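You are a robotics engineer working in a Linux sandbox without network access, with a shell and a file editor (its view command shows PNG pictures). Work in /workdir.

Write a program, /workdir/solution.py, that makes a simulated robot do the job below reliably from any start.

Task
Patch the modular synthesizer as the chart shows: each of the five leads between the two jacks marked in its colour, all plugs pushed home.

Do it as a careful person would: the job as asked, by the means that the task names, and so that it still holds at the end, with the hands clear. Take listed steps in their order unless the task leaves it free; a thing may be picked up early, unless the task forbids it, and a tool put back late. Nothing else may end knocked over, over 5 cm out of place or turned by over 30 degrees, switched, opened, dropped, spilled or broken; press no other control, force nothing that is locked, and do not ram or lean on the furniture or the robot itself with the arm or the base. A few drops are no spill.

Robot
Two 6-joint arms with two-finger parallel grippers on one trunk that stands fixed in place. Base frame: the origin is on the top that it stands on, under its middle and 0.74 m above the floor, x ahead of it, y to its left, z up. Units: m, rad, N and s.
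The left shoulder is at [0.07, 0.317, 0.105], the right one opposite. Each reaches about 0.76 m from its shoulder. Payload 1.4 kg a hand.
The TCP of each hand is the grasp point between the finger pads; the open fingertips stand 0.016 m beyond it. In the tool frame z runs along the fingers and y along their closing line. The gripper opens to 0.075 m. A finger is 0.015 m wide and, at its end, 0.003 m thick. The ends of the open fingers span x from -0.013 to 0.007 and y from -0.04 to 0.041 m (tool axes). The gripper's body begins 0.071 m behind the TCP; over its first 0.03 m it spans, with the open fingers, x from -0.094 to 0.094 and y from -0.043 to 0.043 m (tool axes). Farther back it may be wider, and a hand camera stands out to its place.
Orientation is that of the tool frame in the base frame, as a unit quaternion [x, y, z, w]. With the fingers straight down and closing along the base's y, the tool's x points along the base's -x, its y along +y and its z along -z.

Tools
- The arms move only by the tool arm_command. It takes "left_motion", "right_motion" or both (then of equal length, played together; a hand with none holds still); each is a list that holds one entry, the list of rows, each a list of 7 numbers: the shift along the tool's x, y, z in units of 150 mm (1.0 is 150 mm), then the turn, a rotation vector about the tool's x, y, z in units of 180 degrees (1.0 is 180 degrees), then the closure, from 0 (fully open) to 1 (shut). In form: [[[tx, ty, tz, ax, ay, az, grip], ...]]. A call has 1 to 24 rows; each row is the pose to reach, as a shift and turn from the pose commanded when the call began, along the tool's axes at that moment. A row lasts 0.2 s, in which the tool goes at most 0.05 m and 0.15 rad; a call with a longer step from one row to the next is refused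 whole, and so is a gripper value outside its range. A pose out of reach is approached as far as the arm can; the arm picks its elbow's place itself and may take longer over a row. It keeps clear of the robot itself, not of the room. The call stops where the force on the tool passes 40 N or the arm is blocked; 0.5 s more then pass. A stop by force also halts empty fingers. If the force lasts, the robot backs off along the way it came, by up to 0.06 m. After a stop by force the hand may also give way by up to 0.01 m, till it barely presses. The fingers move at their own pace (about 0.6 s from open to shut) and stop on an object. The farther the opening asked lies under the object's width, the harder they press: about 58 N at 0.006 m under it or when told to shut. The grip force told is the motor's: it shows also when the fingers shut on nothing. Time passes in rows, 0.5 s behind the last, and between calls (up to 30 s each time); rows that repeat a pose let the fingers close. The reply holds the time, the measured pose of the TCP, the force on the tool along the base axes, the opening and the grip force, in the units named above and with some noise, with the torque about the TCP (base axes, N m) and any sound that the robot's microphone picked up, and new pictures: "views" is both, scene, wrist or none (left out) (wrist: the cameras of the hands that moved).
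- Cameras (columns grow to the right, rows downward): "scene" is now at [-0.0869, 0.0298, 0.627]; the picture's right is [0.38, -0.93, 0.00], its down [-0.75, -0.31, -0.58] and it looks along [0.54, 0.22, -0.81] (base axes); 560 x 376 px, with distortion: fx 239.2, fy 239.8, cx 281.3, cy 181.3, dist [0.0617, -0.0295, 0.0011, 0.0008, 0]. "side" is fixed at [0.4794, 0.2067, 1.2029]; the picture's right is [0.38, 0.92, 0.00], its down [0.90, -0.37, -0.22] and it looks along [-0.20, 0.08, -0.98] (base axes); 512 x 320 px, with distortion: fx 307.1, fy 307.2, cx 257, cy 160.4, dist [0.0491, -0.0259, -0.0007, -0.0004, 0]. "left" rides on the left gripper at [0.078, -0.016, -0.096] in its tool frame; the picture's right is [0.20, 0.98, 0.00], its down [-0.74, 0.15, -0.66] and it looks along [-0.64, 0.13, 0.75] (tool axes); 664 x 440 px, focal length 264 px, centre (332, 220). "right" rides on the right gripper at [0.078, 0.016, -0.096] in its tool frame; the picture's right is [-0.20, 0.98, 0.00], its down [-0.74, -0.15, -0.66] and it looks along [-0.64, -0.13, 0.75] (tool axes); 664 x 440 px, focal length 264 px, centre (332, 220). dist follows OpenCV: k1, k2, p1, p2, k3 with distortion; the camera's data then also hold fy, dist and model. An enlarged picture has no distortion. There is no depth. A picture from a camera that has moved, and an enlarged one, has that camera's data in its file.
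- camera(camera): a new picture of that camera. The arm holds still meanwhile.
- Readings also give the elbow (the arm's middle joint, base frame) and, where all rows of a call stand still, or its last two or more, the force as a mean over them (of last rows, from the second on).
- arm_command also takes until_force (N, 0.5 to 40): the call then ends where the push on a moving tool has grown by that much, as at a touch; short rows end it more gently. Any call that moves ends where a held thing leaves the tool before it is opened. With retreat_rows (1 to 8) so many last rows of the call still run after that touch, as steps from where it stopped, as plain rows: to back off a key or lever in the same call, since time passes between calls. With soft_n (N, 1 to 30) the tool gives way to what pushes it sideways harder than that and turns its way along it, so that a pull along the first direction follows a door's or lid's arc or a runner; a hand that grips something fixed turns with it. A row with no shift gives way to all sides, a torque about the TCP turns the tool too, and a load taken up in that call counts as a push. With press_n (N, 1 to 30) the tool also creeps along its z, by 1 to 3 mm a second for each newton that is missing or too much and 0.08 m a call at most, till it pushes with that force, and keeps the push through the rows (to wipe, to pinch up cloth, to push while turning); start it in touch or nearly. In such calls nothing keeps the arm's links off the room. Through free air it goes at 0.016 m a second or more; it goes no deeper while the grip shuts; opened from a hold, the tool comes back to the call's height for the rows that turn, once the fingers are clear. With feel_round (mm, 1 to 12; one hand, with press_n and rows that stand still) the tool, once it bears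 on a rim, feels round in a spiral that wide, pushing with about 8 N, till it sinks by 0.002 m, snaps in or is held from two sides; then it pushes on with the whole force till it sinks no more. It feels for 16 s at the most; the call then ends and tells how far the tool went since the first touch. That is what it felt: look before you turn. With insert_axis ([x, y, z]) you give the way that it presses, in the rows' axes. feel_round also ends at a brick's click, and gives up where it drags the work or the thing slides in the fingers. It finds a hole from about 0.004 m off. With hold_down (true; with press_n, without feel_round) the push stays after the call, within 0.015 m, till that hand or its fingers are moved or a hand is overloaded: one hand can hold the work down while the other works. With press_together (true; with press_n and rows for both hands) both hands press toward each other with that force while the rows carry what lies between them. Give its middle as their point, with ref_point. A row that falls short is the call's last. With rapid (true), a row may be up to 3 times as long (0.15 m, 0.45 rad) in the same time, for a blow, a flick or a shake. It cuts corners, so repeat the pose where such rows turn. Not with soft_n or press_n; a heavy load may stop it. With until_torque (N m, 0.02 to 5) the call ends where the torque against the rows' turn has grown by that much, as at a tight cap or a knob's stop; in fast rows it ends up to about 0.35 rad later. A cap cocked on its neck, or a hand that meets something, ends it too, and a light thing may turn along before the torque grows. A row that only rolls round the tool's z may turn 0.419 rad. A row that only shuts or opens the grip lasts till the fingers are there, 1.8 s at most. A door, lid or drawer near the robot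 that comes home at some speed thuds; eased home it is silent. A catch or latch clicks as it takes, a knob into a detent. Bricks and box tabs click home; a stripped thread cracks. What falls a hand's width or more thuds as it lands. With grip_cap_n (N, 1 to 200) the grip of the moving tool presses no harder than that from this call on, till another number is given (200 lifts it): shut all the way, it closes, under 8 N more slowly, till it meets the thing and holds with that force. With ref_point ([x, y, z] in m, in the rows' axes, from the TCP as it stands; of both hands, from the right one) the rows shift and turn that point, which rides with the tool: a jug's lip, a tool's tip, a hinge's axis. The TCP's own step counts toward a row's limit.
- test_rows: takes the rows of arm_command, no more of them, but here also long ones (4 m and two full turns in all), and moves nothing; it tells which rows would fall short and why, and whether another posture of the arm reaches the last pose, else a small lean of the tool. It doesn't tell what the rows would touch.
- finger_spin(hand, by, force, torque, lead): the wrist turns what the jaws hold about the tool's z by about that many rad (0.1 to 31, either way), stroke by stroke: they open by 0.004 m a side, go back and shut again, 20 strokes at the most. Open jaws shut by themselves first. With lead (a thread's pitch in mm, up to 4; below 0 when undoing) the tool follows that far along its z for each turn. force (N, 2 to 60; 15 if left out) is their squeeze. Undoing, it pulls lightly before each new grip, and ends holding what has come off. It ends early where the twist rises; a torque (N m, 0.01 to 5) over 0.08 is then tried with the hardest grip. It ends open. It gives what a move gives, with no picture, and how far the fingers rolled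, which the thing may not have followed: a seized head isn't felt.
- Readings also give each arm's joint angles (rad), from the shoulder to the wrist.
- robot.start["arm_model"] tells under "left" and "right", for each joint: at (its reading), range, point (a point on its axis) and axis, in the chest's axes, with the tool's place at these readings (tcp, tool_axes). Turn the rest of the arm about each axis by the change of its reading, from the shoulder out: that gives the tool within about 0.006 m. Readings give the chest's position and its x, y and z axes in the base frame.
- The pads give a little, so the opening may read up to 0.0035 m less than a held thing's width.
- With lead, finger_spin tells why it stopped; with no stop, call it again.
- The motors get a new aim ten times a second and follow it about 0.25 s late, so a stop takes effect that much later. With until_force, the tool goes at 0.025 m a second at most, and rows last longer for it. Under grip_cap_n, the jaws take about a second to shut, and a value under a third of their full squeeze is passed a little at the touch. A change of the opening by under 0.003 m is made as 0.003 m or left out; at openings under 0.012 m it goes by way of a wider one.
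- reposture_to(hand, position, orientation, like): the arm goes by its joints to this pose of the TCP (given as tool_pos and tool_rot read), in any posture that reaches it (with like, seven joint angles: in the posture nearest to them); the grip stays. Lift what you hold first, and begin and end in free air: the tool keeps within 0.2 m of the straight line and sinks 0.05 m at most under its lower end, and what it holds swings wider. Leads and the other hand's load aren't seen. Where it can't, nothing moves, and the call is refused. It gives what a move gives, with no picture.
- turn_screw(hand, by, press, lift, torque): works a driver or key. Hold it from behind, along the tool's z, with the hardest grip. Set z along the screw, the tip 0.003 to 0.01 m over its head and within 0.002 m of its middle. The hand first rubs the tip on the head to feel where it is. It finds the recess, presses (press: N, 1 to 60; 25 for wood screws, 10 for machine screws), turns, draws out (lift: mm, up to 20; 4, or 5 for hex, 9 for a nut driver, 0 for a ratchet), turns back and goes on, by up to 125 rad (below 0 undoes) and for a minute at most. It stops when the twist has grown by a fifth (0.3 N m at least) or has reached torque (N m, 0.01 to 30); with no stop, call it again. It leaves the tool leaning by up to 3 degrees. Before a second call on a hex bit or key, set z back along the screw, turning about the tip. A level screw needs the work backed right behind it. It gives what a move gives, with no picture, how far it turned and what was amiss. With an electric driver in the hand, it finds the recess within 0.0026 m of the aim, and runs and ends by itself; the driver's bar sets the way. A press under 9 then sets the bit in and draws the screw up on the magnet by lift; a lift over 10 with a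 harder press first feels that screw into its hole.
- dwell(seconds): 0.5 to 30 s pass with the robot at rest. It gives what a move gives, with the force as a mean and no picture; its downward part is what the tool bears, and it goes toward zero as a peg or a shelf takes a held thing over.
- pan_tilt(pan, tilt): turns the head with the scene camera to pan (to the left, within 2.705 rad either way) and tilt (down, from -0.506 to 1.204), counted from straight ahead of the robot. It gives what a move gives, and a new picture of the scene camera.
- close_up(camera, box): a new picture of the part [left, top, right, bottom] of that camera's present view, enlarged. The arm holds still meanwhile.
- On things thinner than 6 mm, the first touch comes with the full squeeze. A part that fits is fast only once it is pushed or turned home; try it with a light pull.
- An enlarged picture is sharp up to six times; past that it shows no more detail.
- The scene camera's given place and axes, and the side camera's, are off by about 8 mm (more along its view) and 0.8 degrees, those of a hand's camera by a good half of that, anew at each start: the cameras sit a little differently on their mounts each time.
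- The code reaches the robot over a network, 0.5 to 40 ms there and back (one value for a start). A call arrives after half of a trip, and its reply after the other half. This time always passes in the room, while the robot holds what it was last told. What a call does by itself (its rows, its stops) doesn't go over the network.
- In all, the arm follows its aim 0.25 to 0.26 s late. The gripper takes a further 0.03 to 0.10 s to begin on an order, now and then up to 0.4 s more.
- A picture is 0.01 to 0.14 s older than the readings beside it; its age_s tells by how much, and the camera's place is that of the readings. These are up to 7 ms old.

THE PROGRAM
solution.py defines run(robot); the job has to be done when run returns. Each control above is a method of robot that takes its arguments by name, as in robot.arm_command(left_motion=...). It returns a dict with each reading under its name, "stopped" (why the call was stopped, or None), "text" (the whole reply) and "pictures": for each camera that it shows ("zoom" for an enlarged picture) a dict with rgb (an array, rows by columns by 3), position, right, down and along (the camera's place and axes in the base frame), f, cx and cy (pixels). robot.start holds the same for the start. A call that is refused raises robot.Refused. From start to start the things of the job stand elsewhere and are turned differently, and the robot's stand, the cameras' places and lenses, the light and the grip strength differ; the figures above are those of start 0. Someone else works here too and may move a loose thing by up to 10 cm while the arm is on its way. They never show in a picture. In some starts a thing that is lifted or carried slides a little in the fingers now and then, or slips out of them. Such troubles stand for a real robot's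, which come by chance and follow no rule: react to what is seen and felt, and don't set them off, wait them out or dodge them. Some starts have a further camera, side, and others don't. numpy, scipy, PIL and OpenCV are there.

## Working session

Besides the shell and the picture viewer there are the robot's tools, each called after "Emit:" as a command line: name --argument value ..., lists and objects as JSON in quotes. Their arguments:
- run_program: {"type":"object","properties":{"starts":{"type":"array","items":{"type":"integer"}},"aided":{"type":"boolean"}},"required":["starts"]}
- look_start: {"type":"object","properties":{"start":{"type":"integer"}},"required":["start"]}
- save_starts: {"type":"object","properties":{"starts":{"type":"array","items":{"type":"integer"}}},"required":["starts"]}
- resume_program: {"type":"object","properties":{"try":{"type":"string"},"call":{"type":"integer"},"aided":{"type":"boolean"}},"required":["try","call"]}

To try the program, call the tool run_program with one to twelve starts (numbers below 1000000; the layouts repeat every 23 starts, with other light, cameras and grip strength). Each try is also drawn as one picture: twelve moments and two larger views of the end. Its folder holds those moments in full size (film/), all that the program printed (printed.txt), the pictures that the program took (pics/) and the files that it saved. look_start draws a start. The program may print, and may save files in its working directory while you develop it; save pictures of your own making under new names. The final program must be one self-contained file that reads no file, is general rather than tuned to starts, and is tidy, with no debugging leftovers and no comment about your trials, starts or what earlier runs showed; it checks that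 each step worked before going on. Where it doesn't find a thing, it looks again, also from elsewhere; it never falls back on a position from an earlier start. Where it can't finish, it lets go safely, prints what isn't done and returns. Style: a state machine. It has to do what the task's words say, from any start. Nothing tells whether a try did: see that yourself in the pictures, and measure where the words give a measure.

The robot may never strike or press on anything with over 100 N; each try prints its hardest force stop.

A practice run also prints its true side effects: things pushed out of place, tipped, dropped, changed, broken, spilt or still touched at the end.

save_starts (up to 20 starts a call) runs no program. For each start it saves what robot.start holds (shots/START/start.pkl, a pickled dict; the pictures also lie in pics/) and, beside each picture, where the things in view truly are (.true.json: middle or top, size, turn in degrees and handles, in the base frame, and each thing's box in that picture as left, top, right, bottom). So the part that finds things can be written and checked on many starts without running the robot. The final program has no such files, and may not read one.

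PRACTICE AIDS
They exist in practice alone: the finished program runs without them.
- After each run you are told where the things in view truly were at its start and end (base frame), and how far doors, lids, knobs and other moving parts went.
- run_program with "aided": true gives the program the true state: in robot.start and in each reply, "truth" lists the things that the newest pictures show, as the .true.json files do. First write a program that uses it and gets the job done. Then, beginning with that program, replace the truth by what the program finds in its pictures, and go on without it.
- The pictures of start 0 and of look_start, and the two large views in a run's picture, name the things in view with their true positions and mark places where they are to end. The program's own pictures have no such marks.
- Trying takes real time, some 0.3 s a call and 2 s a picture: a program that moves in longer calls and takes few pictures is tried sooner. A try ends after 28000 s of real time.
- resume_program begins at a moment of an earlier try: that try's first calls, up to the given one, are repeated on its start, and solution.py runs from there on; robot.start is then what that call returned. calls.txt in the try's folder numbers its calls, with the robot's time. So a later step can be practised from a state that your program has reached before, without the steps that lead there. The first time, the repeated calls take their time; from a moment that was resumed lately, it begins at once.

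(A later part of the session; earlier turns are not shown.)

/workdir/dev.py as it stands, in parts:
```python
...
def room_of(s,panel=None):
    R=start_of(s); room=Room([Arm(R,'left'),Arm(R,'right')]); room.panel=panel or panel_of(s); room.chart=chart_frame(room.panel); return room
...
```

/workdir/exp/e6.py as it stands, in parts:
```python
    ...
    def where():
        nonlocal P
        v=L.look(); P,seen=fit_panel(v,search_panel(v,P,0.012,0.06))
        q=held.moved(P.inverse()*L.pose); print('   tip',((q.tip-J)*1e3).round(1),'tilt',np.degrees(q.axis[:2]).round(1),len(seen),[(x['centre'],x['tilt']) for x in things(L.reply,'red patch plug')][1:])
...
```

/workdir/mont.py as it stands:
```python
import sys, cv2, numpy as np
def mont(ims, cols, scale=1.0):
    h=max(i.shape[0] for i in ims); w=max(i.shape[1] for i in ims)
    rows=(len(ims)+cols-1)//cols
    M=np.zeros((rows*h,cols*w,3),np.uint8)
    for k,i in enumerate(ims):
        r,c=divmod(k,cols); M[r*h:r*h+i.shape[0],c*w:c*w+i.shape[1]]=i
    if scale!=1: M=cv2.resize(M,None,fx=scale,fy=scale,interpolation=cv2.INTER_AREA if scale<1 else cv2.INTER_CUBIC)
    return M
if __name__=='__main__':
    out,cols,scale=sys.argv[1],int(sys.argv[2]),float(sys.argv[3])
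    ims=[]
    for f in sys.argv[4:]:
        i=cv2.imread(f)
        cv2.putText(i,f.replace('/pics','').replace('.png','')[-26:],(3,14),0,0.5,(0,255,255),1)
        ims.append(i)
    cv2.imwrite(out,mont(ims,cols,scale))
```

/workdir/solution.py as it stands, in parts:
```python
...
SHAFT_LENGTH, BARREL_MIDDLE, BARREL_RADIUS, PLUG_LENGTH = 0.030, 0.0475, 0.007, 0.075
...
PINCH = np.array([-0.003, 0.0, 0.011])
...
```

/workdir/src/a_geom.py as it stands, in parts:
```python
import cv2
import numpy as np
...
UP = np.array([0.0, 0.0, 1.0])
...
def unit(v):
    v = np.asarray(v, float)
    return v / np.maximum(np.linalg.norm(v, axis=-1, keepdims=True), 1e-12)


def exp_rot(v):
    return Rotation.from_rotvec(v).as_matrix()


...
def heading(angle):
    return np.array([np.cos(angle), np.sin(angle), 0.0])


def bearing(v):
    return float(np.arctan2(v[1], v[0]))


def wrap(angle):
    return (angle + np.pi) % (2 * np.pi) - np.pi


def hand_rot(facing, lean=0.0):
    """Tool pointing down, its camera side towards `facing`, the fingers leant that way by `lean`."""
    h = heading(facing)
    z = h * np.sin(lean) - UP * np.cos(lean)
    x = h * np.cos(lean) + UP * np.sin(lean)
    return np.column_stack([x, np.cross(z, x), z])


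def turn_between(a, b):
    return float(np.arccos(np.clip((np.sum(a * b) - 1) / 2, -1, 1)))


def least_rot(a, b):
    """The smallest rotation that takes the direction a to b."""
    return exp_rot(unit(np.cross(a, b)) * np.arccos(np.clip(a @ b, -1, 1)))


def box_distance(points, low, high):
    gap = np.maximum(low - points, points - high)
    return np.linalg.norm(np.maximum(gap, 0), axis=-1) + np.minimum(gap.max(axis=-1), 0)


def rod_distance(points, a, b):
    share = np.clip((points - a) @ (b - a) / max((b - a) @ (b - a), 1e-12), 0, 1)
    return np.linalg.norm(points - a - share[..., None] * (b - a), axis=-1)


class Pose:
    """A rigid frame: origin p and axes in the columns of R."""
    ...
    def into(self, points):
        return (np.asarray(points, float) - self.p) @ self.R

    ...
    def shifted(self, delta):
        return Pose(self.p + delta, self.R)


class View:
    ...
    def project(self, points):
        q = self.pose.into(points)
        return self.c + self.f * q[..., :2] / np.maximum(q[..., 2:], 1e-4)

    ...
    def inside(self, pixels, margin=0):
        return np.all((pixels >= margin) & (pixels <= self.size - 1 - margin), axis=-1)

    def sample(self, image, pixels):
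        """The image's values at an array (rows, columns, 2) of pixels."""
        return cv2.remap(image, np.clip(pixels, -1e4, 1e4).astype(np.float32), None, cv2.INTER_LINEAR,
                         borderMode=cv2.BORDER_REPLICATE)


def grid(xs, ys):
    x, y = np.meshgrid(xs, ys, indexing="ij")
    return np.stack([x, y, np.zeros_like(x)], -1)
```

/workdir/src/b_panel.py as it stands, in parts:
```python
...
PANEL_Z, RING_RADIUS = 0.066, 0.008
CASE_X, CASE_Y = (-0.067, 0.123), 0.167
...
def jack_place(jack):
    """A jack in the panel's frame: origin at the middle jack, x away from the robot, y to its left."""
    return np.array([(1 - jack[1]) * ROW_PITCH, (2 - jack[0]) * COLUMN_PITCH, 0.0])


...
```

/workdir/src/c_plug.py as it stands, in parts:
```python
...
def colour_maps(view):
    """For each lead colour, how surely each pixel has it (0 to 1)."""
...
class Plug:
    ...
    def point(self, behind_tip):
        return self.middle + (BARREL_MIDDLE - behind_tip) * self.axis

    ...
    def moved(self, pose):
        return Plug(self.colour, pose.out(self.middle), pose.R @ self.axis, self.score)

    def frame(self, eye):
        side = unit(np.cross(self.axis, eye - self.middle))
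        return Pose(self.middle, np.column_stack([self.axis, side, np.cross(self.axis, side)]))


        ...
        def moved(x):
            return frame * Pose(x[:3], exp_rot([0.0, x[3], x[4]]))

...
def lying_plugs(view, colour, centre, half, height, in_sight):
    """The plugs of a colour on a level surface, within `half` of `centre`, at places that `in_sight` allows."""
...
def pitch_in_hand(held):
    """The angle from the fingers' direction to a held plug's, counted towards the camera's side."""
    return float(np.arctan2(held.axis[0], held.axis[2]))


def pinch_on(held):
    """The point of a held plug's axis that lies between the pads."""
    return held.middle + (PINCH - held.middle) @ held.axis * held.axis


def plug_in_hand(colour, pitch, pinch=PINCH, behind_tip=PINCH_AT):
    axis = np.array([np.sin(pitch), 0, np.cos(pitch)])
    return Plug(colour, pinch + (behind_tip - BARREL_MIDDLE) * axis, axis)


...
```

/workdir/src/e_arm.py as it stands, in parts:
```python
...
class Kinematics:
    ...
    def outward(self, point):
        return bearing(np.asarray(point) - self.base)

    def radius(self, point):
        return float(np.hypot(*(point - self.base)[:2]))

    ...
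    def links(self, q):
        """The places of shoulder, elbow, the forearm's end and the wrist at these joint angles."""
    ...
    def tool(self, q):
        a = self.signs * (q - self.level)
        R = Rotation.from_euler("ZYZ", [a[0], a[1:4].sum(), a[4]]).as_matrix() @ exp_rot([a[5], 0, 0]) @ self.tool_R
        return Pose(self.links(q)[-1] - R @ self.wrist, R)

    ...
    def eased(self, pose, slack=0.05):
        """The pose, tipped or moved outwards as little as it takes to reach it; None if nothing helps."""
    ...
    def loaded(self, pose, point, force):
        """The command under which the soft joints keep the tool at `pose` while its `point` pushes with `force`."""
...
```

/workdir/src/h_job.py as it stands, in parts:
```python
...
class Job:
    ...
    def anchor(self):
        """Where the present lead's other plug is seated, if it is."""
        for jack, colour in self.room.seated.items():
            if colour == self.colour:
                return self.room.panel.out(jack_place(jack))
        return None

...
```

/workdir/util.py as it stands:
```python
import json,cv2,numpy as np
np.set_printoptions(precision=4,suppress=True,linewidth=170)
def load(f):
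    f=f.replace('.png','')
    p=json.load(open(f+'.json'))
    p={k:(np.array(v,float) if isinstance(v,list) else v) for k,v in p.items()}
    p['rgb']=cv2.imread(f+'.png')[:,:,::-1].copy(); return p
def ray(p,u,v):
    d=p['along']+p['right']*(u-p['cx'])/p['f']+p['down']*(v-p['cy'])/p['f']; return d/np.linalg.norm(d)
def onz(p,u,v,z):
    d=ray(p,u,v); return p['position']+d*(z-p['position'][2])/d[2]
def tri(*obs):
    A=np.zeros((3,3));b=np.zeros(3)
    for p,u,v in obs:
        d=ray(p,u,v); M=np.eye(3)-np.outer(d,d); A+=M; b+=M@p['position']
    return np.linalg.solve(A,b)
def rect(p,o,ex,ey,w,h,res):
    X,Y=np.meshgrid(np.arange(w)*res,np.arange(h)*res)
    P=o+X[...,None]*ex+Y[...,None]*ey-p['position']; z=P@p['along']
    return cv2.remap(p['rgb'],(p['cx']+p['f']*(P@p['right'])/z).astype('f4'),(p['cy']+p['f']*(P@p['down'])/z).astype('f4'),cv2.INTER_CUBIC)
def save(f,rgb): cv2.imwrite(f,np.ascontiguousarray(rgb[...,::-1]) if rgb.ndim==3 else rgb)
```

```bash
cd /workdir && cat > src/f_room.py <<'E'


# ------------------------------------------------------------------ keeping clear of things

# The hand as spheres in the tool frame: a finger (x, z, radius) and the body (x, y, z, radius).
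FINGER = np.array([(0.004, 0.013, 0.003), (-0.010, 0.013, 0.003), (0.003, -0.003, 0.005), (-0.016, -0.003, 0.005),
                   (0.001, -0.028, 0.009), (-0.030, -0.028, 0.009), (0.000, -0.056, 0.013), (-0.048, -0.054, 0.013),
                   (-0.082, -0.072, 0.012)])
BODY = np.array([(x, y, -0.094, 0.023) for x in (-0.012, -0.070) for y in (-0.022, 0.022)]
                + [(-0.044, 0, -0.125, 0.042), (-0.044, 0, -0.166, 0.038)])
FINGERTIP = 0.016
TABLE = (np.array([-0.08, -0.38]), np.array([0.53, 0.95]))
BENCH = (np.array([0.508, -0.2, -1.0]), np.array([2.0, 2.0, 0.135]))
KNOB_ROW, CORD_ZONE, CORD_LENGTH = 0.078, 0.13, 0.36


def hand_spheres(arm, pose, opening):
    """Centres and radii of the spheres that cover a hand; the eight at the fingertips come first."""
    fingers = [(x, side * (opening / 2 + r), z, r) for x, z, r in FINGER for side in (-1, 1)]
    camera = [(*arm.mount.p, 0.017), (*(arm.mount.p + BODY[-2, :3]) / 2, 0.012)]
    spheres = np.r_[fingers, BODY, camera]
    return pose.out(spheres[:, :3]), spheres[:, 3]


def cord_needed(plug, anchor):
    """How much cord it takes from a plug to the top of a standing one at `anchor`; 0 without an anchor."""
    if anchor is None:
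        return 0.0
    way = anchor - plug.point(PLUG_LENGTH)
    bends = np.arccos(np.clip([-plug.axis @ unit(way), -unit(way)[2]], -1, 1))
    return float(np.linalg.norm(way) + 0.018 * np.sum(bends - np.sin(bends)))


class Room:
    """Where the synthesizer, the chart and the seated plugs are, and how far the arms keep from them."""

    def __init__(self, arms):
        self.arms = arms
        self.panel = self.chart = None
        self.seated = {}

    def jack_point(self, jack, height=0.0):
        return self.panel.out(jack_place(jack) + UP * height)

    def level_at(self, point):
        """The height of what lies under a point."""
        x, y, _ = self.panel.into(point)
        return PANEL_Z if CASE_X[0] < x < CASE_X[1] and abs(y) < CASE_Y and point[2] > PANEL_Z - 0.02 else 0.0

    def chart_distance(self, points):
        return box_distance(self.chart.into(points), [-0.3, -0.216, -0.2], [0.17, 0.216, 0.006])

    def case_distance(self, points):
        return box_distance(self.panel.into(points), [CASE_X[0], -CASE_Y, -1.0], [CASE_X[1], CASE_Y, 0.002])

    def cord_distance(self, points):
        """The distance to the space over the panel that the cords of seated plugs may fill."""
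        if not self.seated:
            return np.ones(len(points))
        places = np.array([jack_place(jack) for jack in self.seated])
        low, high = places.min(axis=0) - 0.06, places.max(axis=0) + [0.06, 0.06, CORD_ZONE]
        return box_distance(self.panel.into(points), low, high)

    def distance(self, points, ignore=None):
        """The distance to the nearest thing that stands on the table or beside it."""
        distances = [box_distance(points, *BENCH), rod_distance(points, 0 * UP, UP) - 0.04]
        if self.panel is not None:
            local = self.panel.into(points)
            knobs = box_distance(local, [KNOB_ROW - 0.011, -0.135, 0], [KNOB_ROW + 0.011, 0.135, 0.015])
            distances += [knobs, self.chart_distance(points)]
            distances += [rod_distance(local, jack_place(jack), jack_place(jack) + 0.04 * UP) - BARREL_RADIUS
                          for jack in self.seated if jack != ignore]
        return np.min(distances, axis=0)

    def in_sight(self, eye, places, height):
        """Which places lie on the table (height 0) or the panel, with neither chart nor case in front of them."""
        def crosses(frame, low, high):
            a, b = frame.into(eye), frame.into(places)
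            share = a[2] / np.where(b[..., 2] == a[2], 1e-9, a[2] - b[..., 2])
            at = (a + share[..., None] * (b - a))[..., :2]
            return (share > 0) & (share < 1.15) & np.all((at > low) & (at < high), axis=-1)

        on_case = crosses(self.panel, [CASE_X[0], -CASE_Y], [CASE_X[1], CASE_Y])
        if height:
            return on_case
        on_table = np.all((places[..., :2] > TABLE[0]) & (places[..., :2] < TABLE[1]), axis=-1)
        return on_table & ~on_case & ~crosses(self.chart, [-0.13, -0.2], [0.16, 0.2])

    def loose_plugs(self, view, colour, centre, half):
        """The plugs of a colour that lie about within `half` of `centre`; the clearest first."""
        def apart(plug, point):
            return np.linalg.norm(np.cross(point - plug.middle, unit(plug.middle - view.pose.p)))

        plugs = [plug for height in (0.0, PANEL_Z) for plug in
                 lying_plugs(view, colour, centre, half, height, lambda p: self.in_sight(view.pose.p, p, height))]
        standing = [self.jack_point(jack, 0.0175) for jack in self.seated if self.seated[jack] == colour]
        loose = []
        for plug in sorted(plugs, key=lambda p: -p.score):
            if all(apart(plug, point) > 0.012 + 0.025 * plug.axis[2] ** 2 for point in standing) \
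                    and all(apart(plug, other.middle) > 0.012 for other in loose) \
                    and self.case_distance(plug.middle) > -0.02:
                loose.append(plug)
        return loose

    def clutter(self, view, colour):
        """Places on the table where a picture shows leads of other colours."""
        places = grid(*(np.arange(low, high, 0.004) for low, high in zip(*TABLE)))
        pixels = view.project(places)
        others = sum(member for other, member in colour_maps(view).items() if other != colour)
        return places[(view.sample(others, pixels) > 0.5) & view.inside(pixels) & self.in_sight(view.pose.p, places, 0)]

    def clearance(self, arm, pose, opening, held=None, touching=False, ignore=None):
        """The least gap between the arm at this pose and anything else; negative if it can't take the pose.

        `held` is a plug in the tool frame. With `touching`, the fingertips may rest on the table or the panel.
        """
        q = arm.kin.joints(pose)
        if q is None or arm.kin.slack(pose) < 0:
            return -1.0
        _, elbow, fore, _ = arm.kin.links(q)
        points, radii = hand_spheres(arm, pose, opening)
        points, radii = np.r_[points, np.linspace(fore, elbow, 5)], np.r_[radii, np.full(5, 0.036)]
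        if held is not None:
            points = np.r_[points, pose.out([held.tip, held.middle, held.point(PLUG_LENGTH)])]
            radii = np.r_[radii, 0.003, BARREL_RADIUS, 0.003]
        ground = points[:, 2].copy() if self.panel is None else np.minimum(points[:, 2], self.case_distance(points))
        if touching:
            ground[:8] = 1.0 if self.level_at(pose.p) else self.case_distance(points[:8])
        gaps = [ground, self.distance(points, ignore)]
        for other in self.arms:
            if other is not arm:
                joints = [*other.kin.links(other.kin.joints(other.pose)), other.pose.p]
                gaps += [rod_distance(points, a, b) - 0.08 for a, b in zip(joints, joints[1:])]
        return float((np.min(gaps, axis=0) - radii).min())

    def route(self, arm, goal, held=None, anchor=None):
        """Poses that lead from the arm's aim to the goal with the most room, and the least gap on the way."""
        kin, start = arm.kin, arm.kin.eased(arm.aim, 0.0) or arm.pose

        def raised(pose, height, reach):
            offset = (pose.p - kin.base) * [1, 1, 0]
            p = kin.base + unit(offset) * np.clip(np.linalg.norm(offset), 0.2 * (reach < 1), reach)
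            return kin.eased(Pose(p + UP * max(height, pose.p[2]), pose.R), 0.07)

        def sweep(corners):
            joints = [kin.joints(pose) for pose in corners]
            path = []
            for a, b in zip(joints, joints[1:]):
                n = int(np.abs((b - a) * [3, 3, 3, 2, 2, 1]).max() / 0.2) + 1
                path += [kin.tool(a + (b - a) * k / n) for k in range(1, n + 1)]
            return path[:-1] + [goal]

        options = [[]]
        for height in (0.11, 0.16, 0.21, 0.27):
            first, last = raised(start, height, 1.0), raised(goal, height, 1.0)
            options += [[first, last], [first, raised(start, height, 0.27), raised(goal, height, 0.27), last]]
        best = (np.inf, None, -1.0)
        for vias in options:
            if all(via is not None for via in vias):
                path = sweep([start, *vias, goal])
                cost, least = 0.0, np.inf
                for before, pose in zip([start] + path, path):
                    points, radii = hand_spheres(arm, pose, arm.jaws)
                    swept = np.linalg.norm(points - hand_spheres(arm, before, arm.jaws)[0], axis=1)
                    gap = max(self.clearance(arm, pose, arm.jaws, held), -0.05)
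                    among_cords = np.clip(1 - (self.cord_distance(points) - radii) / 0.02, 0, 2)
                    taut = 0.0 if held is None else max(cord_needed(held.moved(pose), anchor) - 0.8 * CORD_LENGTH, 0)
                    cost += swept.max() * (1 + 600 * max(0.025 - gap, 0) + 400 * taut) + 6 * (swept * among_cords).max()
                    least = min(least, gap)
                    if cost > best[0]:
                        break
                else:
                    best = (cost, path, least)
        return best[1:]
E
cat > src/g_plan.py <<'E'


# ------------------------------------------------------------------ choosing grips and places

WORK_OPENING, REGRIP_OPENING, HOVER, LOW = 0.033, 0.024, 0.065, 0.022
HELD_PITCH, MOST_PITCH, LAST_SLANT = np.radians([-3, 104, 7])
ENTRY_DEPTH, ENTRY_FORCE, FULL_FORCE = 0.012, 9.0, 30.0


def cheapest(options):
    return min(options, key=lambda option: option[0])


def backed(pose, distance):
    """The pose drawn back along the fingers."""
    return pose.shifted(-distance * pose.R[:, 2])


def afloat(room, plug):
    """Whether a plug's barrel is so high that the fingers need not go down to what it rests on."""
    return plug.point(PINCH_AT)[2] - room.level_at(plug.middle) > 0.022


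def grip_pose(room, plug, R):
    """The tool pose that has a resting plug between the pads, the fingertips down on the surface if it lies flat."""
    pose = Pose(plug.point(PINCH_AT) - R @ PINCH, R)
    if afloat(room, plug):
        return backed(pose, -0.002)
    corners = pose.out([(x, y, FINGERTIP) for x in (-0.011, 0.005) for y in (-0.008, 0.008)])
    sunk = max(room.level_at(plug.middle), plug.point(PINCH_AT)[2] - 0.011) - corners[:, 2].min()
    return backed(pose, sunk / max(-R[2, 2], 0.5))


def hover_pose(arm, grip):
    """From where a grip is approached: back along the fingers, tipped as far as the reach demands."""
    return arm.kin.eased(backed(grip, HOVER)) or backed(grip, LOW)


def grip_room(room, arm, grip):
    """The least gap on the way down to a grip."""
    if arm.kin.slack(grip) < 0.04 or arm.kin.slack(backed(grip, LOW)) < 0.02:
        return -1.0
    gap = room.clearance(arm, grip, WORK_OPENING, touching=True)
    if gap < 0:
        return gap
    return min(gap, *(room.clearance(arm, pose, WORK_OPENING, touching=True)
                      for pose in (backed(grip, LOW), hover_pose(arm, grip))))


GRIP_ROTS = np.array([exp_rot(heading(facing) * roll) @ hand_rot(facing, lean)
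                      for facing in np.radians(np.arange(0, 360, 8)) for lean in np.radians(np.arange(-40, 31, 8))
                      for roll in np.radians(np.arange(-32, 33, 8))])


def best_grip(room, arm, plug, to_insert, present=None, limit=np.inf):
    """The cost and tool pose of the best grip on a resting plug, if there is one that costs less than `limit`.

    With `to_insert`, it is one from which the plug can be swung along the fingers. It stays near `present`.
    """
    rots = exp_rot(UP * bearing(plug.axis)) @ GRIP_ROTS
    x, y, z = (plug.axis @ rots).T
    skew, pitch, roll = np.abs(np.arcsin(np.clip(y, -1, 1))), np.arctan2(x, z), np.abs(np.arcsin(rots[:, 2, 1]))
    costs = 1.0 * skew + 2.5 * skew ** 2 + (0.4 if afloat(room, plug) else 1.0) * (1.2 * roll + 2 * roll ** 2) \
        + 0.3 * np.abs(np.arcsin(rots[:, 2, 0])) + np.where(skew > 0.55, np.inf, 0)
    if to_insert:
        costs += 0.6 * np.maximum(np.abs(pitch) - 1.25, 0) + 0.2 * (pitch < -0.2) \
            + np.where(np.abs(pitch) > MOST_PITCH, np.inf, 0)
    if present is not None:
        costs += 0.3 * np.arccos(np.clip((np.sum(rots * present, axis=(1, 2)) - 1) / 2, -1, 1))
    best = (limit, None)
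    for k in np.argsort(costs):
        if costs[k] >= best[0]:
            break
        grip = grip_pose(room, plug, rots[k])
        gap = grip_room(room, arm, grip)
        if gap > 0:
            cost = costs[k] + 40 * max(0.012 - gap, 0) + 2 * max(0.12 - arm.kin.slack(backed(grip, LOW)), 0)
            best = cheapest([best, (cost, grip)])
    return best


def best_drop(room, arm, held, anchor, clutter):
    """The tool pose that lays a held plug on the table, at a free place that the left hand reaches with ease."""
    left, now = room.arms[0], held.moved(arm.pose)
    places, rots = [], []
    for x in np.arange(-0.06, 0.13, 0.02):
        for y in np.outer([-1, 1], CASE_Y + np.arange(0.06, 0.19, 0.02)).ravel():
            place = room.panel.out([x, y, -PANEL_Z])
            cost = 1.5 * np.linalg.norm(place - now.middle) + 2 * (abs(y) - CASE_Y) \
                + 8 * max(abs(left.kin.radius(place) - 0.31) - 0.05, 0)
            if anchor is not None:
                cost += 20 * max(np.linalg.norm(place - anchor) - 0.7 * CORD_LENGTH, 0)
            if len(clutter):
                cost += 20 * max(0.055 - np.linalg.norm(clutter - place, axis=1).min(), 0)
            places.append((cost, place))
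    for facing in bearing(arm.pose.R[:, 0]) + np.radians(np.arange(0, 360, 15)):
        for lean in np.radians(np.arange(-40, 31, 10)):
            R = hand_rot(facing, lean)
            rots.append((0.35 * turn_between(R, arm.pose.R) + 1.5 * abs((R @ held.axis)[2]), R))
    costs = np.add.outer([cost for cost, _ in places], [cost for cost, _ in rots])
    best = (np.inf, None)
    for i, j in zip(*np.unravel_index(np.argsort(costs, axis=None)[:6000], costs.shape)):
        if costs[i, j] >= best[0]:
            break
        R = rots[j][1]
        drop = Pose(places[i][1] - R @ held.middle, R)
        lowest = min(drop.out([held.tip, held.point(PLUG_LENGTH)])[:, 2].min() - 0.003, -BARREL_RADIUS,
                     drop.out([(x, 0, FINGERTIP) for x in (-0.011, 0.005)])[:, 2].min())
        drop = drop.shifted(-UP * lowest)
        gap = grip_room(room, arm, drop)
        if gap > 0.003:
            ends = drop.out([held.tip, held.point(PLUG_LENGTH + 0.02)])
            cost = costs[i, j] + 30 * max(0.012 - gap, 0) + 30 * max(0.025 - room.case_distance(ends).min(), 0)
            best = cheapest([best, (cost, drop)])
    return best[1]


class Pivot:
    """A swing of a lightly held plug about its tip, which bears on a side of the case, till it stands upright.

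    The hand pushes along `push`. Slants of the plug and leans of the fingers are counted towards it.
    """

    def __init__(self, held, wanted, spot, push, first_lean):
        self.pinch, self.spot, self.push = pinch_on(held), spot, push
        self.length = np.linalg.norm(held.tip - self.pinch)
        self.sign = np.sign(pitch_in_hand(held) - wanted)
        self.leans = first_lean, LAST_SLANT - self.sign * wanted
        self.slant = self.sign * pitch_in_hand(held) + first_lean

    def pose(self, share, beyond=0.0):
        """The tool pose after a share of the swing, pushed on by `beyond`."""
        slant = np.interp(share, [0, 0.8], [max(self.slant, LAST_SLANT), LAST_SLANT])
        R = hand_rot(bearing(self.sign * self.push), self.sign * np.interp(share, [0.4, 1], self.leans))
        pinch = self.spot + self.length * (UP * np.cos(slant) - self.push * np.sin(slant))
        return Pose(pinch + beyond * self.push - R @ self.pinch, R)


def best_pivot(room, arm, held, anchor, wanted):
    """The best way to swing a held plug to the pitch `wanted`; None if there is no room for it."""
    options = []
    for side, x, skew, lean in product((-1, 1), np.arange(-0.04, 0.11, 0.02), np.radians(np.arange(-36, 37, 9)),
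                                       np.radians([10, 0, -10, -20, -30])):
        spot = room.panel.out([x, side * (CASE_Y + 0.003), 0.031 - PANEL_Z])
        pivot = Pivot(held, wanted, spot, exp_rot(UP * skew) @ (-side * room.panel.R[:, 1]), lean)
        if 0.1 < pivot.slant < 1.5:
            start = pivot.pose(0, -0.022)
            cost = 1.2 * max(pivot.slant - 0.95, 0) + 0.5 * abs(lean - pivot.leans[1]) + 0.5 * abs(skew) + skew ** 2 \
                + 2 * abs(x - 0.04) + 2 * np.linalg.norm(start.p - arm.pose.p) \
                + 20 * max(cord_needed(held.moved(start), anchor) - 0.8 * CORD_LENGTH, 0)
            options.append((cost, pivot))
    best = (np.inf, None)
    for cost, pivot in sorted(options, key=lambda option: option[0]):
        if cost >= best[0]:
            break
        slack = min(arm.kin.slack(pivot.pose(*at)) for at in ((0, -0.022), (0, 0.015), (1, 0.025), (1, -0.04)))
        if slack > 0.03:
            gap = min(room.clearance(arm, pivot.pose(*at), 0.014) + extra
                      for *at, extra in ((0, -0.022, 0), (0, 0, 0), (0.4, 0, 0.004), (1, 0, 0.008)))
            if gap > 0:
                best = cheapest([best, (cost + 60 * max(0.014 - gap, 0) + 3 * max(0.1 - slack, 0), pivot)])
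    return best[1]


def upright_pose(panel, held, R, jack, height):
    """The tool pose nearest to `R` that holds the plug square to the panel, its tip at a height over a jack."""
    R = least_rot(R @ held.axis, -panel.R[:, 2]) @ R
    return Pose(panel.out(jack_place(jack) + UP * height) - R @ held.tip, R)


def pressing_pose(arm, panel, held, R, jack, depth, force):
    """The command that pushes the held plug straight down a jack, in which it is `depth` deep."""
    return arm.kin.loaded(upright_pose(panel, held, R, jack, -depth), held.middle, -force * panel.R[:, 2])


def press_holds(room, arm, panel, held, facings, jack):
    """Ways to hold a plug that stands in a jack for pressing it home, as (cost, plug in the hand, orientation)."""
    holds = []
    for facing, pitch in product(facings, np.radians(np.arange(-24, 25, 6))):
        hold = plug_in_hand(held.colour, pitch, pinch_on(held), PINCH_AT + 0.003)
        pose = upright_pose(panel, hold, hand_rot(facing, -pitch), jack, -SHAFT_LENGTH)
        gap = room.clearance(arm, pose, REGRIP_OPENING, ignore=jack)
        if gap > 0:
            slack = arm.kin.slack(pressing_pose(arm, panel, hold, pose.R, jack, SHAFT_LENGTH, FULL_FORCE))
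            holds.append((0.8 * abs(pitch) + 60 * max(0.01 - gap, 0) + 6 * max(0.15 - slack, 0), hold, pose.R))
    return holds


def stances(room, arm, held, jack, cord_way):
    """The hand's orientations for putting the held plug into a jack, the best first, as (cost, orientation).

    `cord_way` is the facing at which the cord leaves the hand straight towards its other end.
    """
    options = []
    for facing in np.radians(np.arange(0, 360, 6)):
        R = hand_rot(facing, -pitch_in_hand(held))
        poses = [upright_pose(room.panel, held, R, jack, height) for height in (0.015, -ENTRY_DEPTH)]
        gap = min(room.clearance(arm, pose, REGRIP_OPENING) for pose in poses)
        if gap > 0:
            poses.append(pressing_pose(arm, room.panel, held, R, jack, ENTRY_DEPTH, ENTRY_FORCE))
            slack = min(arm.kin.slack(pose) for pose in poses)
            options.append((60 * max(0.012 - gap, 0) + 6 * max(0.15 - slack, 0), facing, poses[0].R))
    found = []
    for cost, facing, R in sorted(options, key=lambda option: option[0] + 0.25 * abs(wrap(option[1] - cord_way))):
        holds = press_holds(room, arm, room.panel, held, [facing], jack)
        if holds:
            found.append((cost + 0.25 * abs(wrap(facing - cord_way)) + cheapest(holds)[0], R))
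        if len(found) >= 12:
            break
    return sorted(found, key=lambda option: option[0])
E
sed -i 's/^import cv2$/from collections import Counter\nfrom itertools import product\n\nimport cv2/' src/a_geom.py
cat > t6.py <<'E'
from dev import *
for s in (0,2,5,7,13):
    room=room_of(s); a=room.arms[0]
    room.arms[1].pose=room.arms[1].aim=Pose(room.arms[1].kin.base+[0.21,-0.05,0.22],hand_rot(np.pi,-0.35))
    print(s,room.panel.p)
    for jack in [(0,2),(1,2),(2,2),(3,2),(1,1),(1,0),(4,0)]:
        out=[]; t=time.time()
        for p in (-20,-12,-3,5,12,20):
            st=stances(room,a,plug_in_hand('red',np.radians(p)),jack,np.pi/2)
            out.append('%d: %s'%(p,'%.2f f%d'%(st[0][0],np.degrees(wrap(bearing(st[0][1][:,0])-a.kin.outward(room.jack_point(jack))-np.pi))) if st else '-'))
        print('  ',jack,'r%.3f'%a.kin.radius(room.jack_point(jack)),*out,'%.1fs'%(time.time()-t),sep=' | ')
E
mv src/h_job.py /tmp/h_old.py; python3 t6.py
```

```text
0 [0.202 0.318 0.066]
   | (0, 2) | r0.176 | -20: 0.63 f-102 | -12: 0.58 f-102 | -3: 0.62 f-96 | 5: 0.42 f-48 | 12: 0.37 f-60 | 20: 0.35 f-66 | 1.1s
   | (1, 2) | r0.129 | -20: - | -12: - | -3: 1.03 f-51 | 5: 0.80 f-51 | 12: 0.65 f20 | 20: 0.76 f-57 | 0.8s
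   | (2, 2) | r0.100 | -20: - | -12: - | -3: 1.60 f0 | 5: 1.29 f12 | 12: 1.85 f-29 | 20: 2.76 f18 | 0.4s
   | (3, 2) | r0.105 | -20: - | -12: - | -3: 1.28 f-36 | 5: 1.04 f-36 | 12: 1.42 f-60 | 20: 1.88 f-54 | 0.6s
   | (1, 1) | r0.165 | -20: 0.84 f-100 | -12: 0.70 f-88 | -3: 0.61 f-88 | 5: 0.37 f-34 | 12: 0.28 f-58 | 20: 0.26 f-58 | 1.1s
   | (1, 0) | r0.204 | -20: 0.15 f-112 | -12: 0.18 f-112 | -3: 0.37 f-112 | 5: 0.29 f-46 | 12: 0.29 f-46 | 20: 0.29 f-46 | 1.1s
   | (4, 0) | r0.211 | -20: 0.35 f-119 | -12: 0.35 f-119 | -3: 0.35 f-59 | 5: 0.15 f-59 | 12: 0.15 f-59 | 20: 0.15 f-59 | 1.1s
2 [0.211  0.2045 0.066 ]
   | (0, 2) | r0.113 | -20: - | -12: - | -3: 1.17 f-56 | 5: 1.00 f-56 | 12: 1.09 f-56 | 20: 1.41 f-62 | 0.7s
   | (1, 2) | r0.113 | -20: - | -12: - | -3: 1.03 f-61 | 5: 0.88 f-55 | 12: 0.96 f-61 | 20: 1.29 f-61 | 0.7s
   | (2, 2) | r0.143 | -20: 1.36 f-96 | -12: 0.91 f-54 | -3: 0.56 f-48 | 5: 0.27 f-42 | 12: 0.04 f-42 | 20: 0.00 f-48 | 1.1s
   | (3, 2) | r0.189 | -20: 0.48 f-112 | -12: 0.52 f-112 | -3: 0.29 f-34 | 5: 0.00 f-34 | 12: 0.00 f-34 | 20: 0.00 f-34 | 1.1s
   | (1, 1) | r0.156 | -20: 0.88 f-83 | -12: 0.70 f-77 | -3: 0.53 f-77 | 5: 0.26 f-35 | 12: 0.13 f-53 | 20: 0.10 f-53 | 1.1s
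   | (1, 0) | r0.199 | -20: 0.36 f-116 | -12: 0.40 f-116 | -3: 0.37 f-80 | 5: 0.26 f-68 | 12: 0.21 f-74 | 20: 0.22 f-74 | 1.1s
   | (4, 0) | r0.293 | -20: 0.31 f-113 | -12: 0.31 f-113 | -3: 0.31 f-113 | 5: 0.15 f-41 | 12: 0.15 f-41 | 20: 0.15 f-41 | 1.0s
5 [0.209 0.294 0.066]
   | (0, 2) | r0.162 | -20: 0.94 f-95 | -12: 0.81 f-89 | -3: 0.72 f-89 | 5: 0.47 f-35 | 12: 0.37 f-53 | 20: 0.34 f-59 | 1.1s
   | (1, 2) | r0.122 | -20: - | -12: - | -3: 1.13 f-64 | 5: 0.93 f-52 | 12: 0.78 f-40 | 20: 1.05 f-64 | 0.7s
   | (2, 2) | r0.105 | -20: - | -12: - | -3: 1.36 f-39 | 5: 1.12 f-33 | 12: 1.48 f-63 | 20: 1.92 f-57 | 0.6s
   | (3, 2) | r0.123 | -20: - | -12: - | -3: 0.86 f-57 | 5: 0.65 f-51 | 12: 0.49 f-39 | 20: 0.80 f-63 | 0.7s
   | (1, 1) | r0.161 | -20: 0.88 f-98 | -12: 0.72 f-86 | -3: 0.61 f-86 | 5: 0.35 f-32 | 12: 0.24 f-56 | 20: 0.24 f-56 | 1.1s
   | (1, 0) | r0.203 | -20: 0.19 f-111 | -12: 0.24 f-117 | -3: 0.37 f-105 | 5: 0.29 f-39 | 12: 0.29 f-39 | 20: 0.29 f-39 | 1.0s
   | (4, 0) | r0.230 | -20: 0.35 f-115 | -12: 0.35 f-115 | -3: 0.33 f-55 | 5: 0.15 f-55 | 12: 0.15 f-55 | 20: 0.15 f-55 | 1.1s
7 [0.196  0.1985 0.066 ]
   | (0, 2) | r0.097 | -20: - | -12: - | -3: - | 5: 1.39 f16 | 12: 2.09 f28 | 20: - | 0.3s
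   | (1, 2) | r0.101 | -20: - | -12: - | -3: 1.40 f10 | 5: 1.11 f10 | 12: 1.67 f-31 | 20: 2.20 f-49 | 0.5s
   | (2, 2) | r0.136 | -20: - | -12: 1.07 f-66 | -3: 0.64 f-48 | 5: 0.38 f-36 | 12: 0.13 f-36 | 20: 0.13 f-48 | 0.9s
   | (3, 2) | r0.186 | -20: 0.59 f-107 | -12: 0.59 f-107 | -3: 0.30 f-29 | 5: 0.00 f-29 | 12: 0.00 f-29 | 20: 0.00 f-29 | 1.1s
   | (1, 1) | r0.143 | -20: 1.25 f-97 | -12: 0.87 f-67 | -3: 0.64 f-67 | 5: 0.39 f-43 | 12: 0.17 f-43 | 20: 0.11 f-49 | 1.1s
   | (1, 0) | r0.185 | -20: 0.60 f-107 | -12: 0.59 f-107 | -3: 0.45 f-77 | 5: 0.30 f-59 | 12: 0.25 f-65 | 20: 0.25 f-65 | 1.1s
   | (4, 0) | r0.288 | -20: 0.31 f-110 | -12: 0.31 f-110 | -3: 0.31 f-110 | 5: 0.15 f-38 | 12: 0.15 f-38 | 20: 0.15 f-38 | 1.1s
13 [0.224  0.2735 0.066 ]
   | (0, 2) | r0.153 | -20: 1.11 f-81 | -12: 0.92 f-81 | -3: 0.78 f-81 | 5: 0.52 f-39 | 12: 0.36 f-51 | 20: 0.34 f-51 | 1.1s
   | (1, 2) | r0.124 | -20: - | -12: - | -3: 1.05 f-64 | 5: 0.84 f-46 | 12: 0.66 f25 | 20: 0.94 f-58 | 0.7s
   | (2, 2) | r0.123 | -20: - | -12: - | -3: 0.93 f-65 | 5: 0.73 f-47 | 12: 0.56 f24 | 20: 0.84 f-59 | 0.7s
   | (3, 2) | r0.150 | -20: 1.11 f-89 | -12: 0.84 f-53 | -3: 0.51 f-53 | 5: 0.21 f-35 | 12: 0.03 f-47 | 20: 0.00 f-53 | 1.1s
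   | (1, 1) | r0.167 | -20: 0.72 f-102 | -12: 0.60 f-90 | -3: 0.52 f-90 | 5: 0.29 f-42 | 12: 0.20 f-60 | 20: 0.18 f-60 | 1.0s
   | (1, 0) | r0.210 | -20: 0.22 f-105 | -12: 0.24 f-105 | -3: 0.31 f-99 | 5: 0.32 f-33 | 12: 0.31 f-75 | 20: 0.31 f-75 | 1.1s
   | (4, 0) | r0.258 | -20: 0.33 f-114 | -12: 0.33 f-114 | -3: 0.33 f-114 | 5: 0.15 f-54 | 12: 0.15 f-54 | 20: 0.15 f-54 | 1.1s
```

```bash
cd /workdir && cat > t7.py <<'E'
from dev import *
room=room_of(7); a=room.arms[0]; k=a.kin
D=pickle.load(open(glob.glob('runs/019_start0/tr.pkl')[0],'rb'))
k0=room_of(0).arms[0].kin
def gap(k,pose):
    q=k.joints(pose); centres,(sh,el)=pose.out(k.guard[:,:3]),k.links(q)[:2]
    return np.r_[rod_distance(centres,k.base,k.base+0.075*UP)-0.05-k.guard[:,3],rod_distance(centres,sh,el)-0.0202-k.guard[:,3]]
g=np.array([gap(k0,Pose(d[0],d[1])) for d in D if not d[2]]); print(len(g),np.percentile(g.min(1),[2,10,50,90,98])*1e3,np.bincount(g.argmin(1)))
g=np.array([gap(k0,Pose(d[0],d[1])) for d in D if d[2]]); print(len(g),np.percentile(g.min(1),[0,2,10])*1e3)
jack=(0,2); inward=k.outward(room.jack_point(jack))+np.pi
for name,f in (('hover',lambda h,R: upright_pose(room.panel,h,R,jack,0.015)),('entry9',lambda h,R: pressing_pose(a,room.panel,h,R,jack,0.012,9)),('home0',lambda h,R: pressing_pose(a,room.panel,h,R,jack,0.03,0)),('home15',lambda h,R: pressing_pose(a,room.panel,h,R,jack,0.03,15)),('home30',lambda h,R: pressing_pose(a,room.panel,h,R,jack,0.03,30))):
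    print(name)
    for p in (-15,-8,0,5,10,15):
        h=plug_in_hand('red',np.radians(p))
        print('  %3d'%p,*['%4d'%(100*k.slack(f(h,hand_rot(inward+np.radians(fa),-np.radians(p))))) for fa in range(-80,81,10)])
E
python3 t7.py
```

```text
253 [-11.4471  -5.0619   0.5891   7.8861  20.284 ] [  2 117  88  46]
247 [-27.6674  -9.0821  -1.8013]
hover
  -15   -8   -7   -7   -7   -7   -7   -7   -7   -7   -7   -7   -7   -7   -7   -7   -7   -8
   -8   -6   -5   -4   -4   -3   -3   -3   -3   -3   -3   -3   -3   -3   -4   -4   -5   -6
    0   -4   -3   -2   -1    0    0    0    1    1    1    0    0    0   -1   -2   -3   -4
    5   -4   -2    0    0    1    2    3    4    4    4    3    2    1    0    0   -2   -4
   10   -5   -2    0    1    3    5    6    5    7    6    6    5    3    1    0   -2   -5
   15   -7   -4   -1    2    4    6    6    2    6    9    8    6    4    2   -1   -4   -7
entry9
  -15    2    9   13   13    9    6    6    7   11   15   15   15   14   14   13    9    2
   -8   -2    3    8   13    7    3    1    2    6   11   15   15   14   13    8    3   -2
    0   -8   -3    0    3    6    0   -4   -4    0    6   11    9    6    3    0   -3   -8
    5  -11   -7   -4   -2    0   -1   -7   -8   -4    3    3    1    0   -2   -4   -7  -11
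   10  -13  -11   -9   -8   -6   -5  -10  -13   -9   -4   -5   -5   -6   -8   -9  -11  -13
   15  -14  -13  -13  -13  -13  -13  -13  -17  -13  -13  -13  -13  -13  -13  -13  -13  -14
home0
  -15   -8   -3    1    5    3    0    0    0    4    9   10   10    8    5    1   -3   -8
   -8   -9   -5   -1    2    2   -2   -4   -3    0    5    9    7    5    2   -1   -5   -9
    0  -11   -8   -4   -2    0   -4   -9   -9   -5    1    3    2    0   -2   -4   -8  -11
    5  -12   -9   -7   -4   -2   -5  -12  -13   -9   -1    0   -1   -2   -4   -7   -9  -12
   10  -13  -11   -9   -7   -6   -6  -15  -18  -13   -3   -4   -5   -6   -7   -9  -11  -13
   15  -14  -12  -11  -10   -9   -8  -17  -22  -18   -8   -8   -8   -9  -10  -11  -12  -14
home15
  -15   -1    6   10    5    2    1    1    3    6   11   17   23   26   21   14    6   -1
   -8  -10   -3    3    5   -1   -5   -6   -5   -1    4   11   17   13    9    3   -3  -10
    0  -19  -14   -9   -5   -3  -11  -15  -15  -11   -3    2    0   -1   -5   -9  -14  -19
    5  -25  -21  -17  -14  -11  -13  -20  -21  -17   -8   -8   -9  -11  -14  -17  -21  -25
   10  -29  -27  -25  -23  -22  -21  -24  -27  -23  -20  -20  -21  -22  -23  -25  -27  -29
   15  -31  -31  -31  -31  -32  -32  -32  -33  -33  -33  -32  -32  -32  -31  -31  -31  -30
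home30
  -15   11   12    9    6    5    5    7    9   13   17   22   27   32   38   33   22   11
   -8   -8    1    7    0   -4   -7   -7   -6   -2    3   10   18   24   18   10    1   -8
    0  -28  -21  -15   -9  -10  -18  -22  -22  -17   -9    0   -1   -4   -9  -14  -21  -28
    5  -38  -33  -29  -25  -22  -22  -29  -30  -25  -17  -18  -20  -22  -25  -29  -33  -38
   10  -44  -43  -41  -40  -39  -38  -38  -37  -37  -37  -38  -38  -39  -40  -41  -43  -44
   15  -47  -49  -51  -52  -54  -55  -56  -57  -57  -57  -56  -55  -54  -52  -51  -49  -47
```

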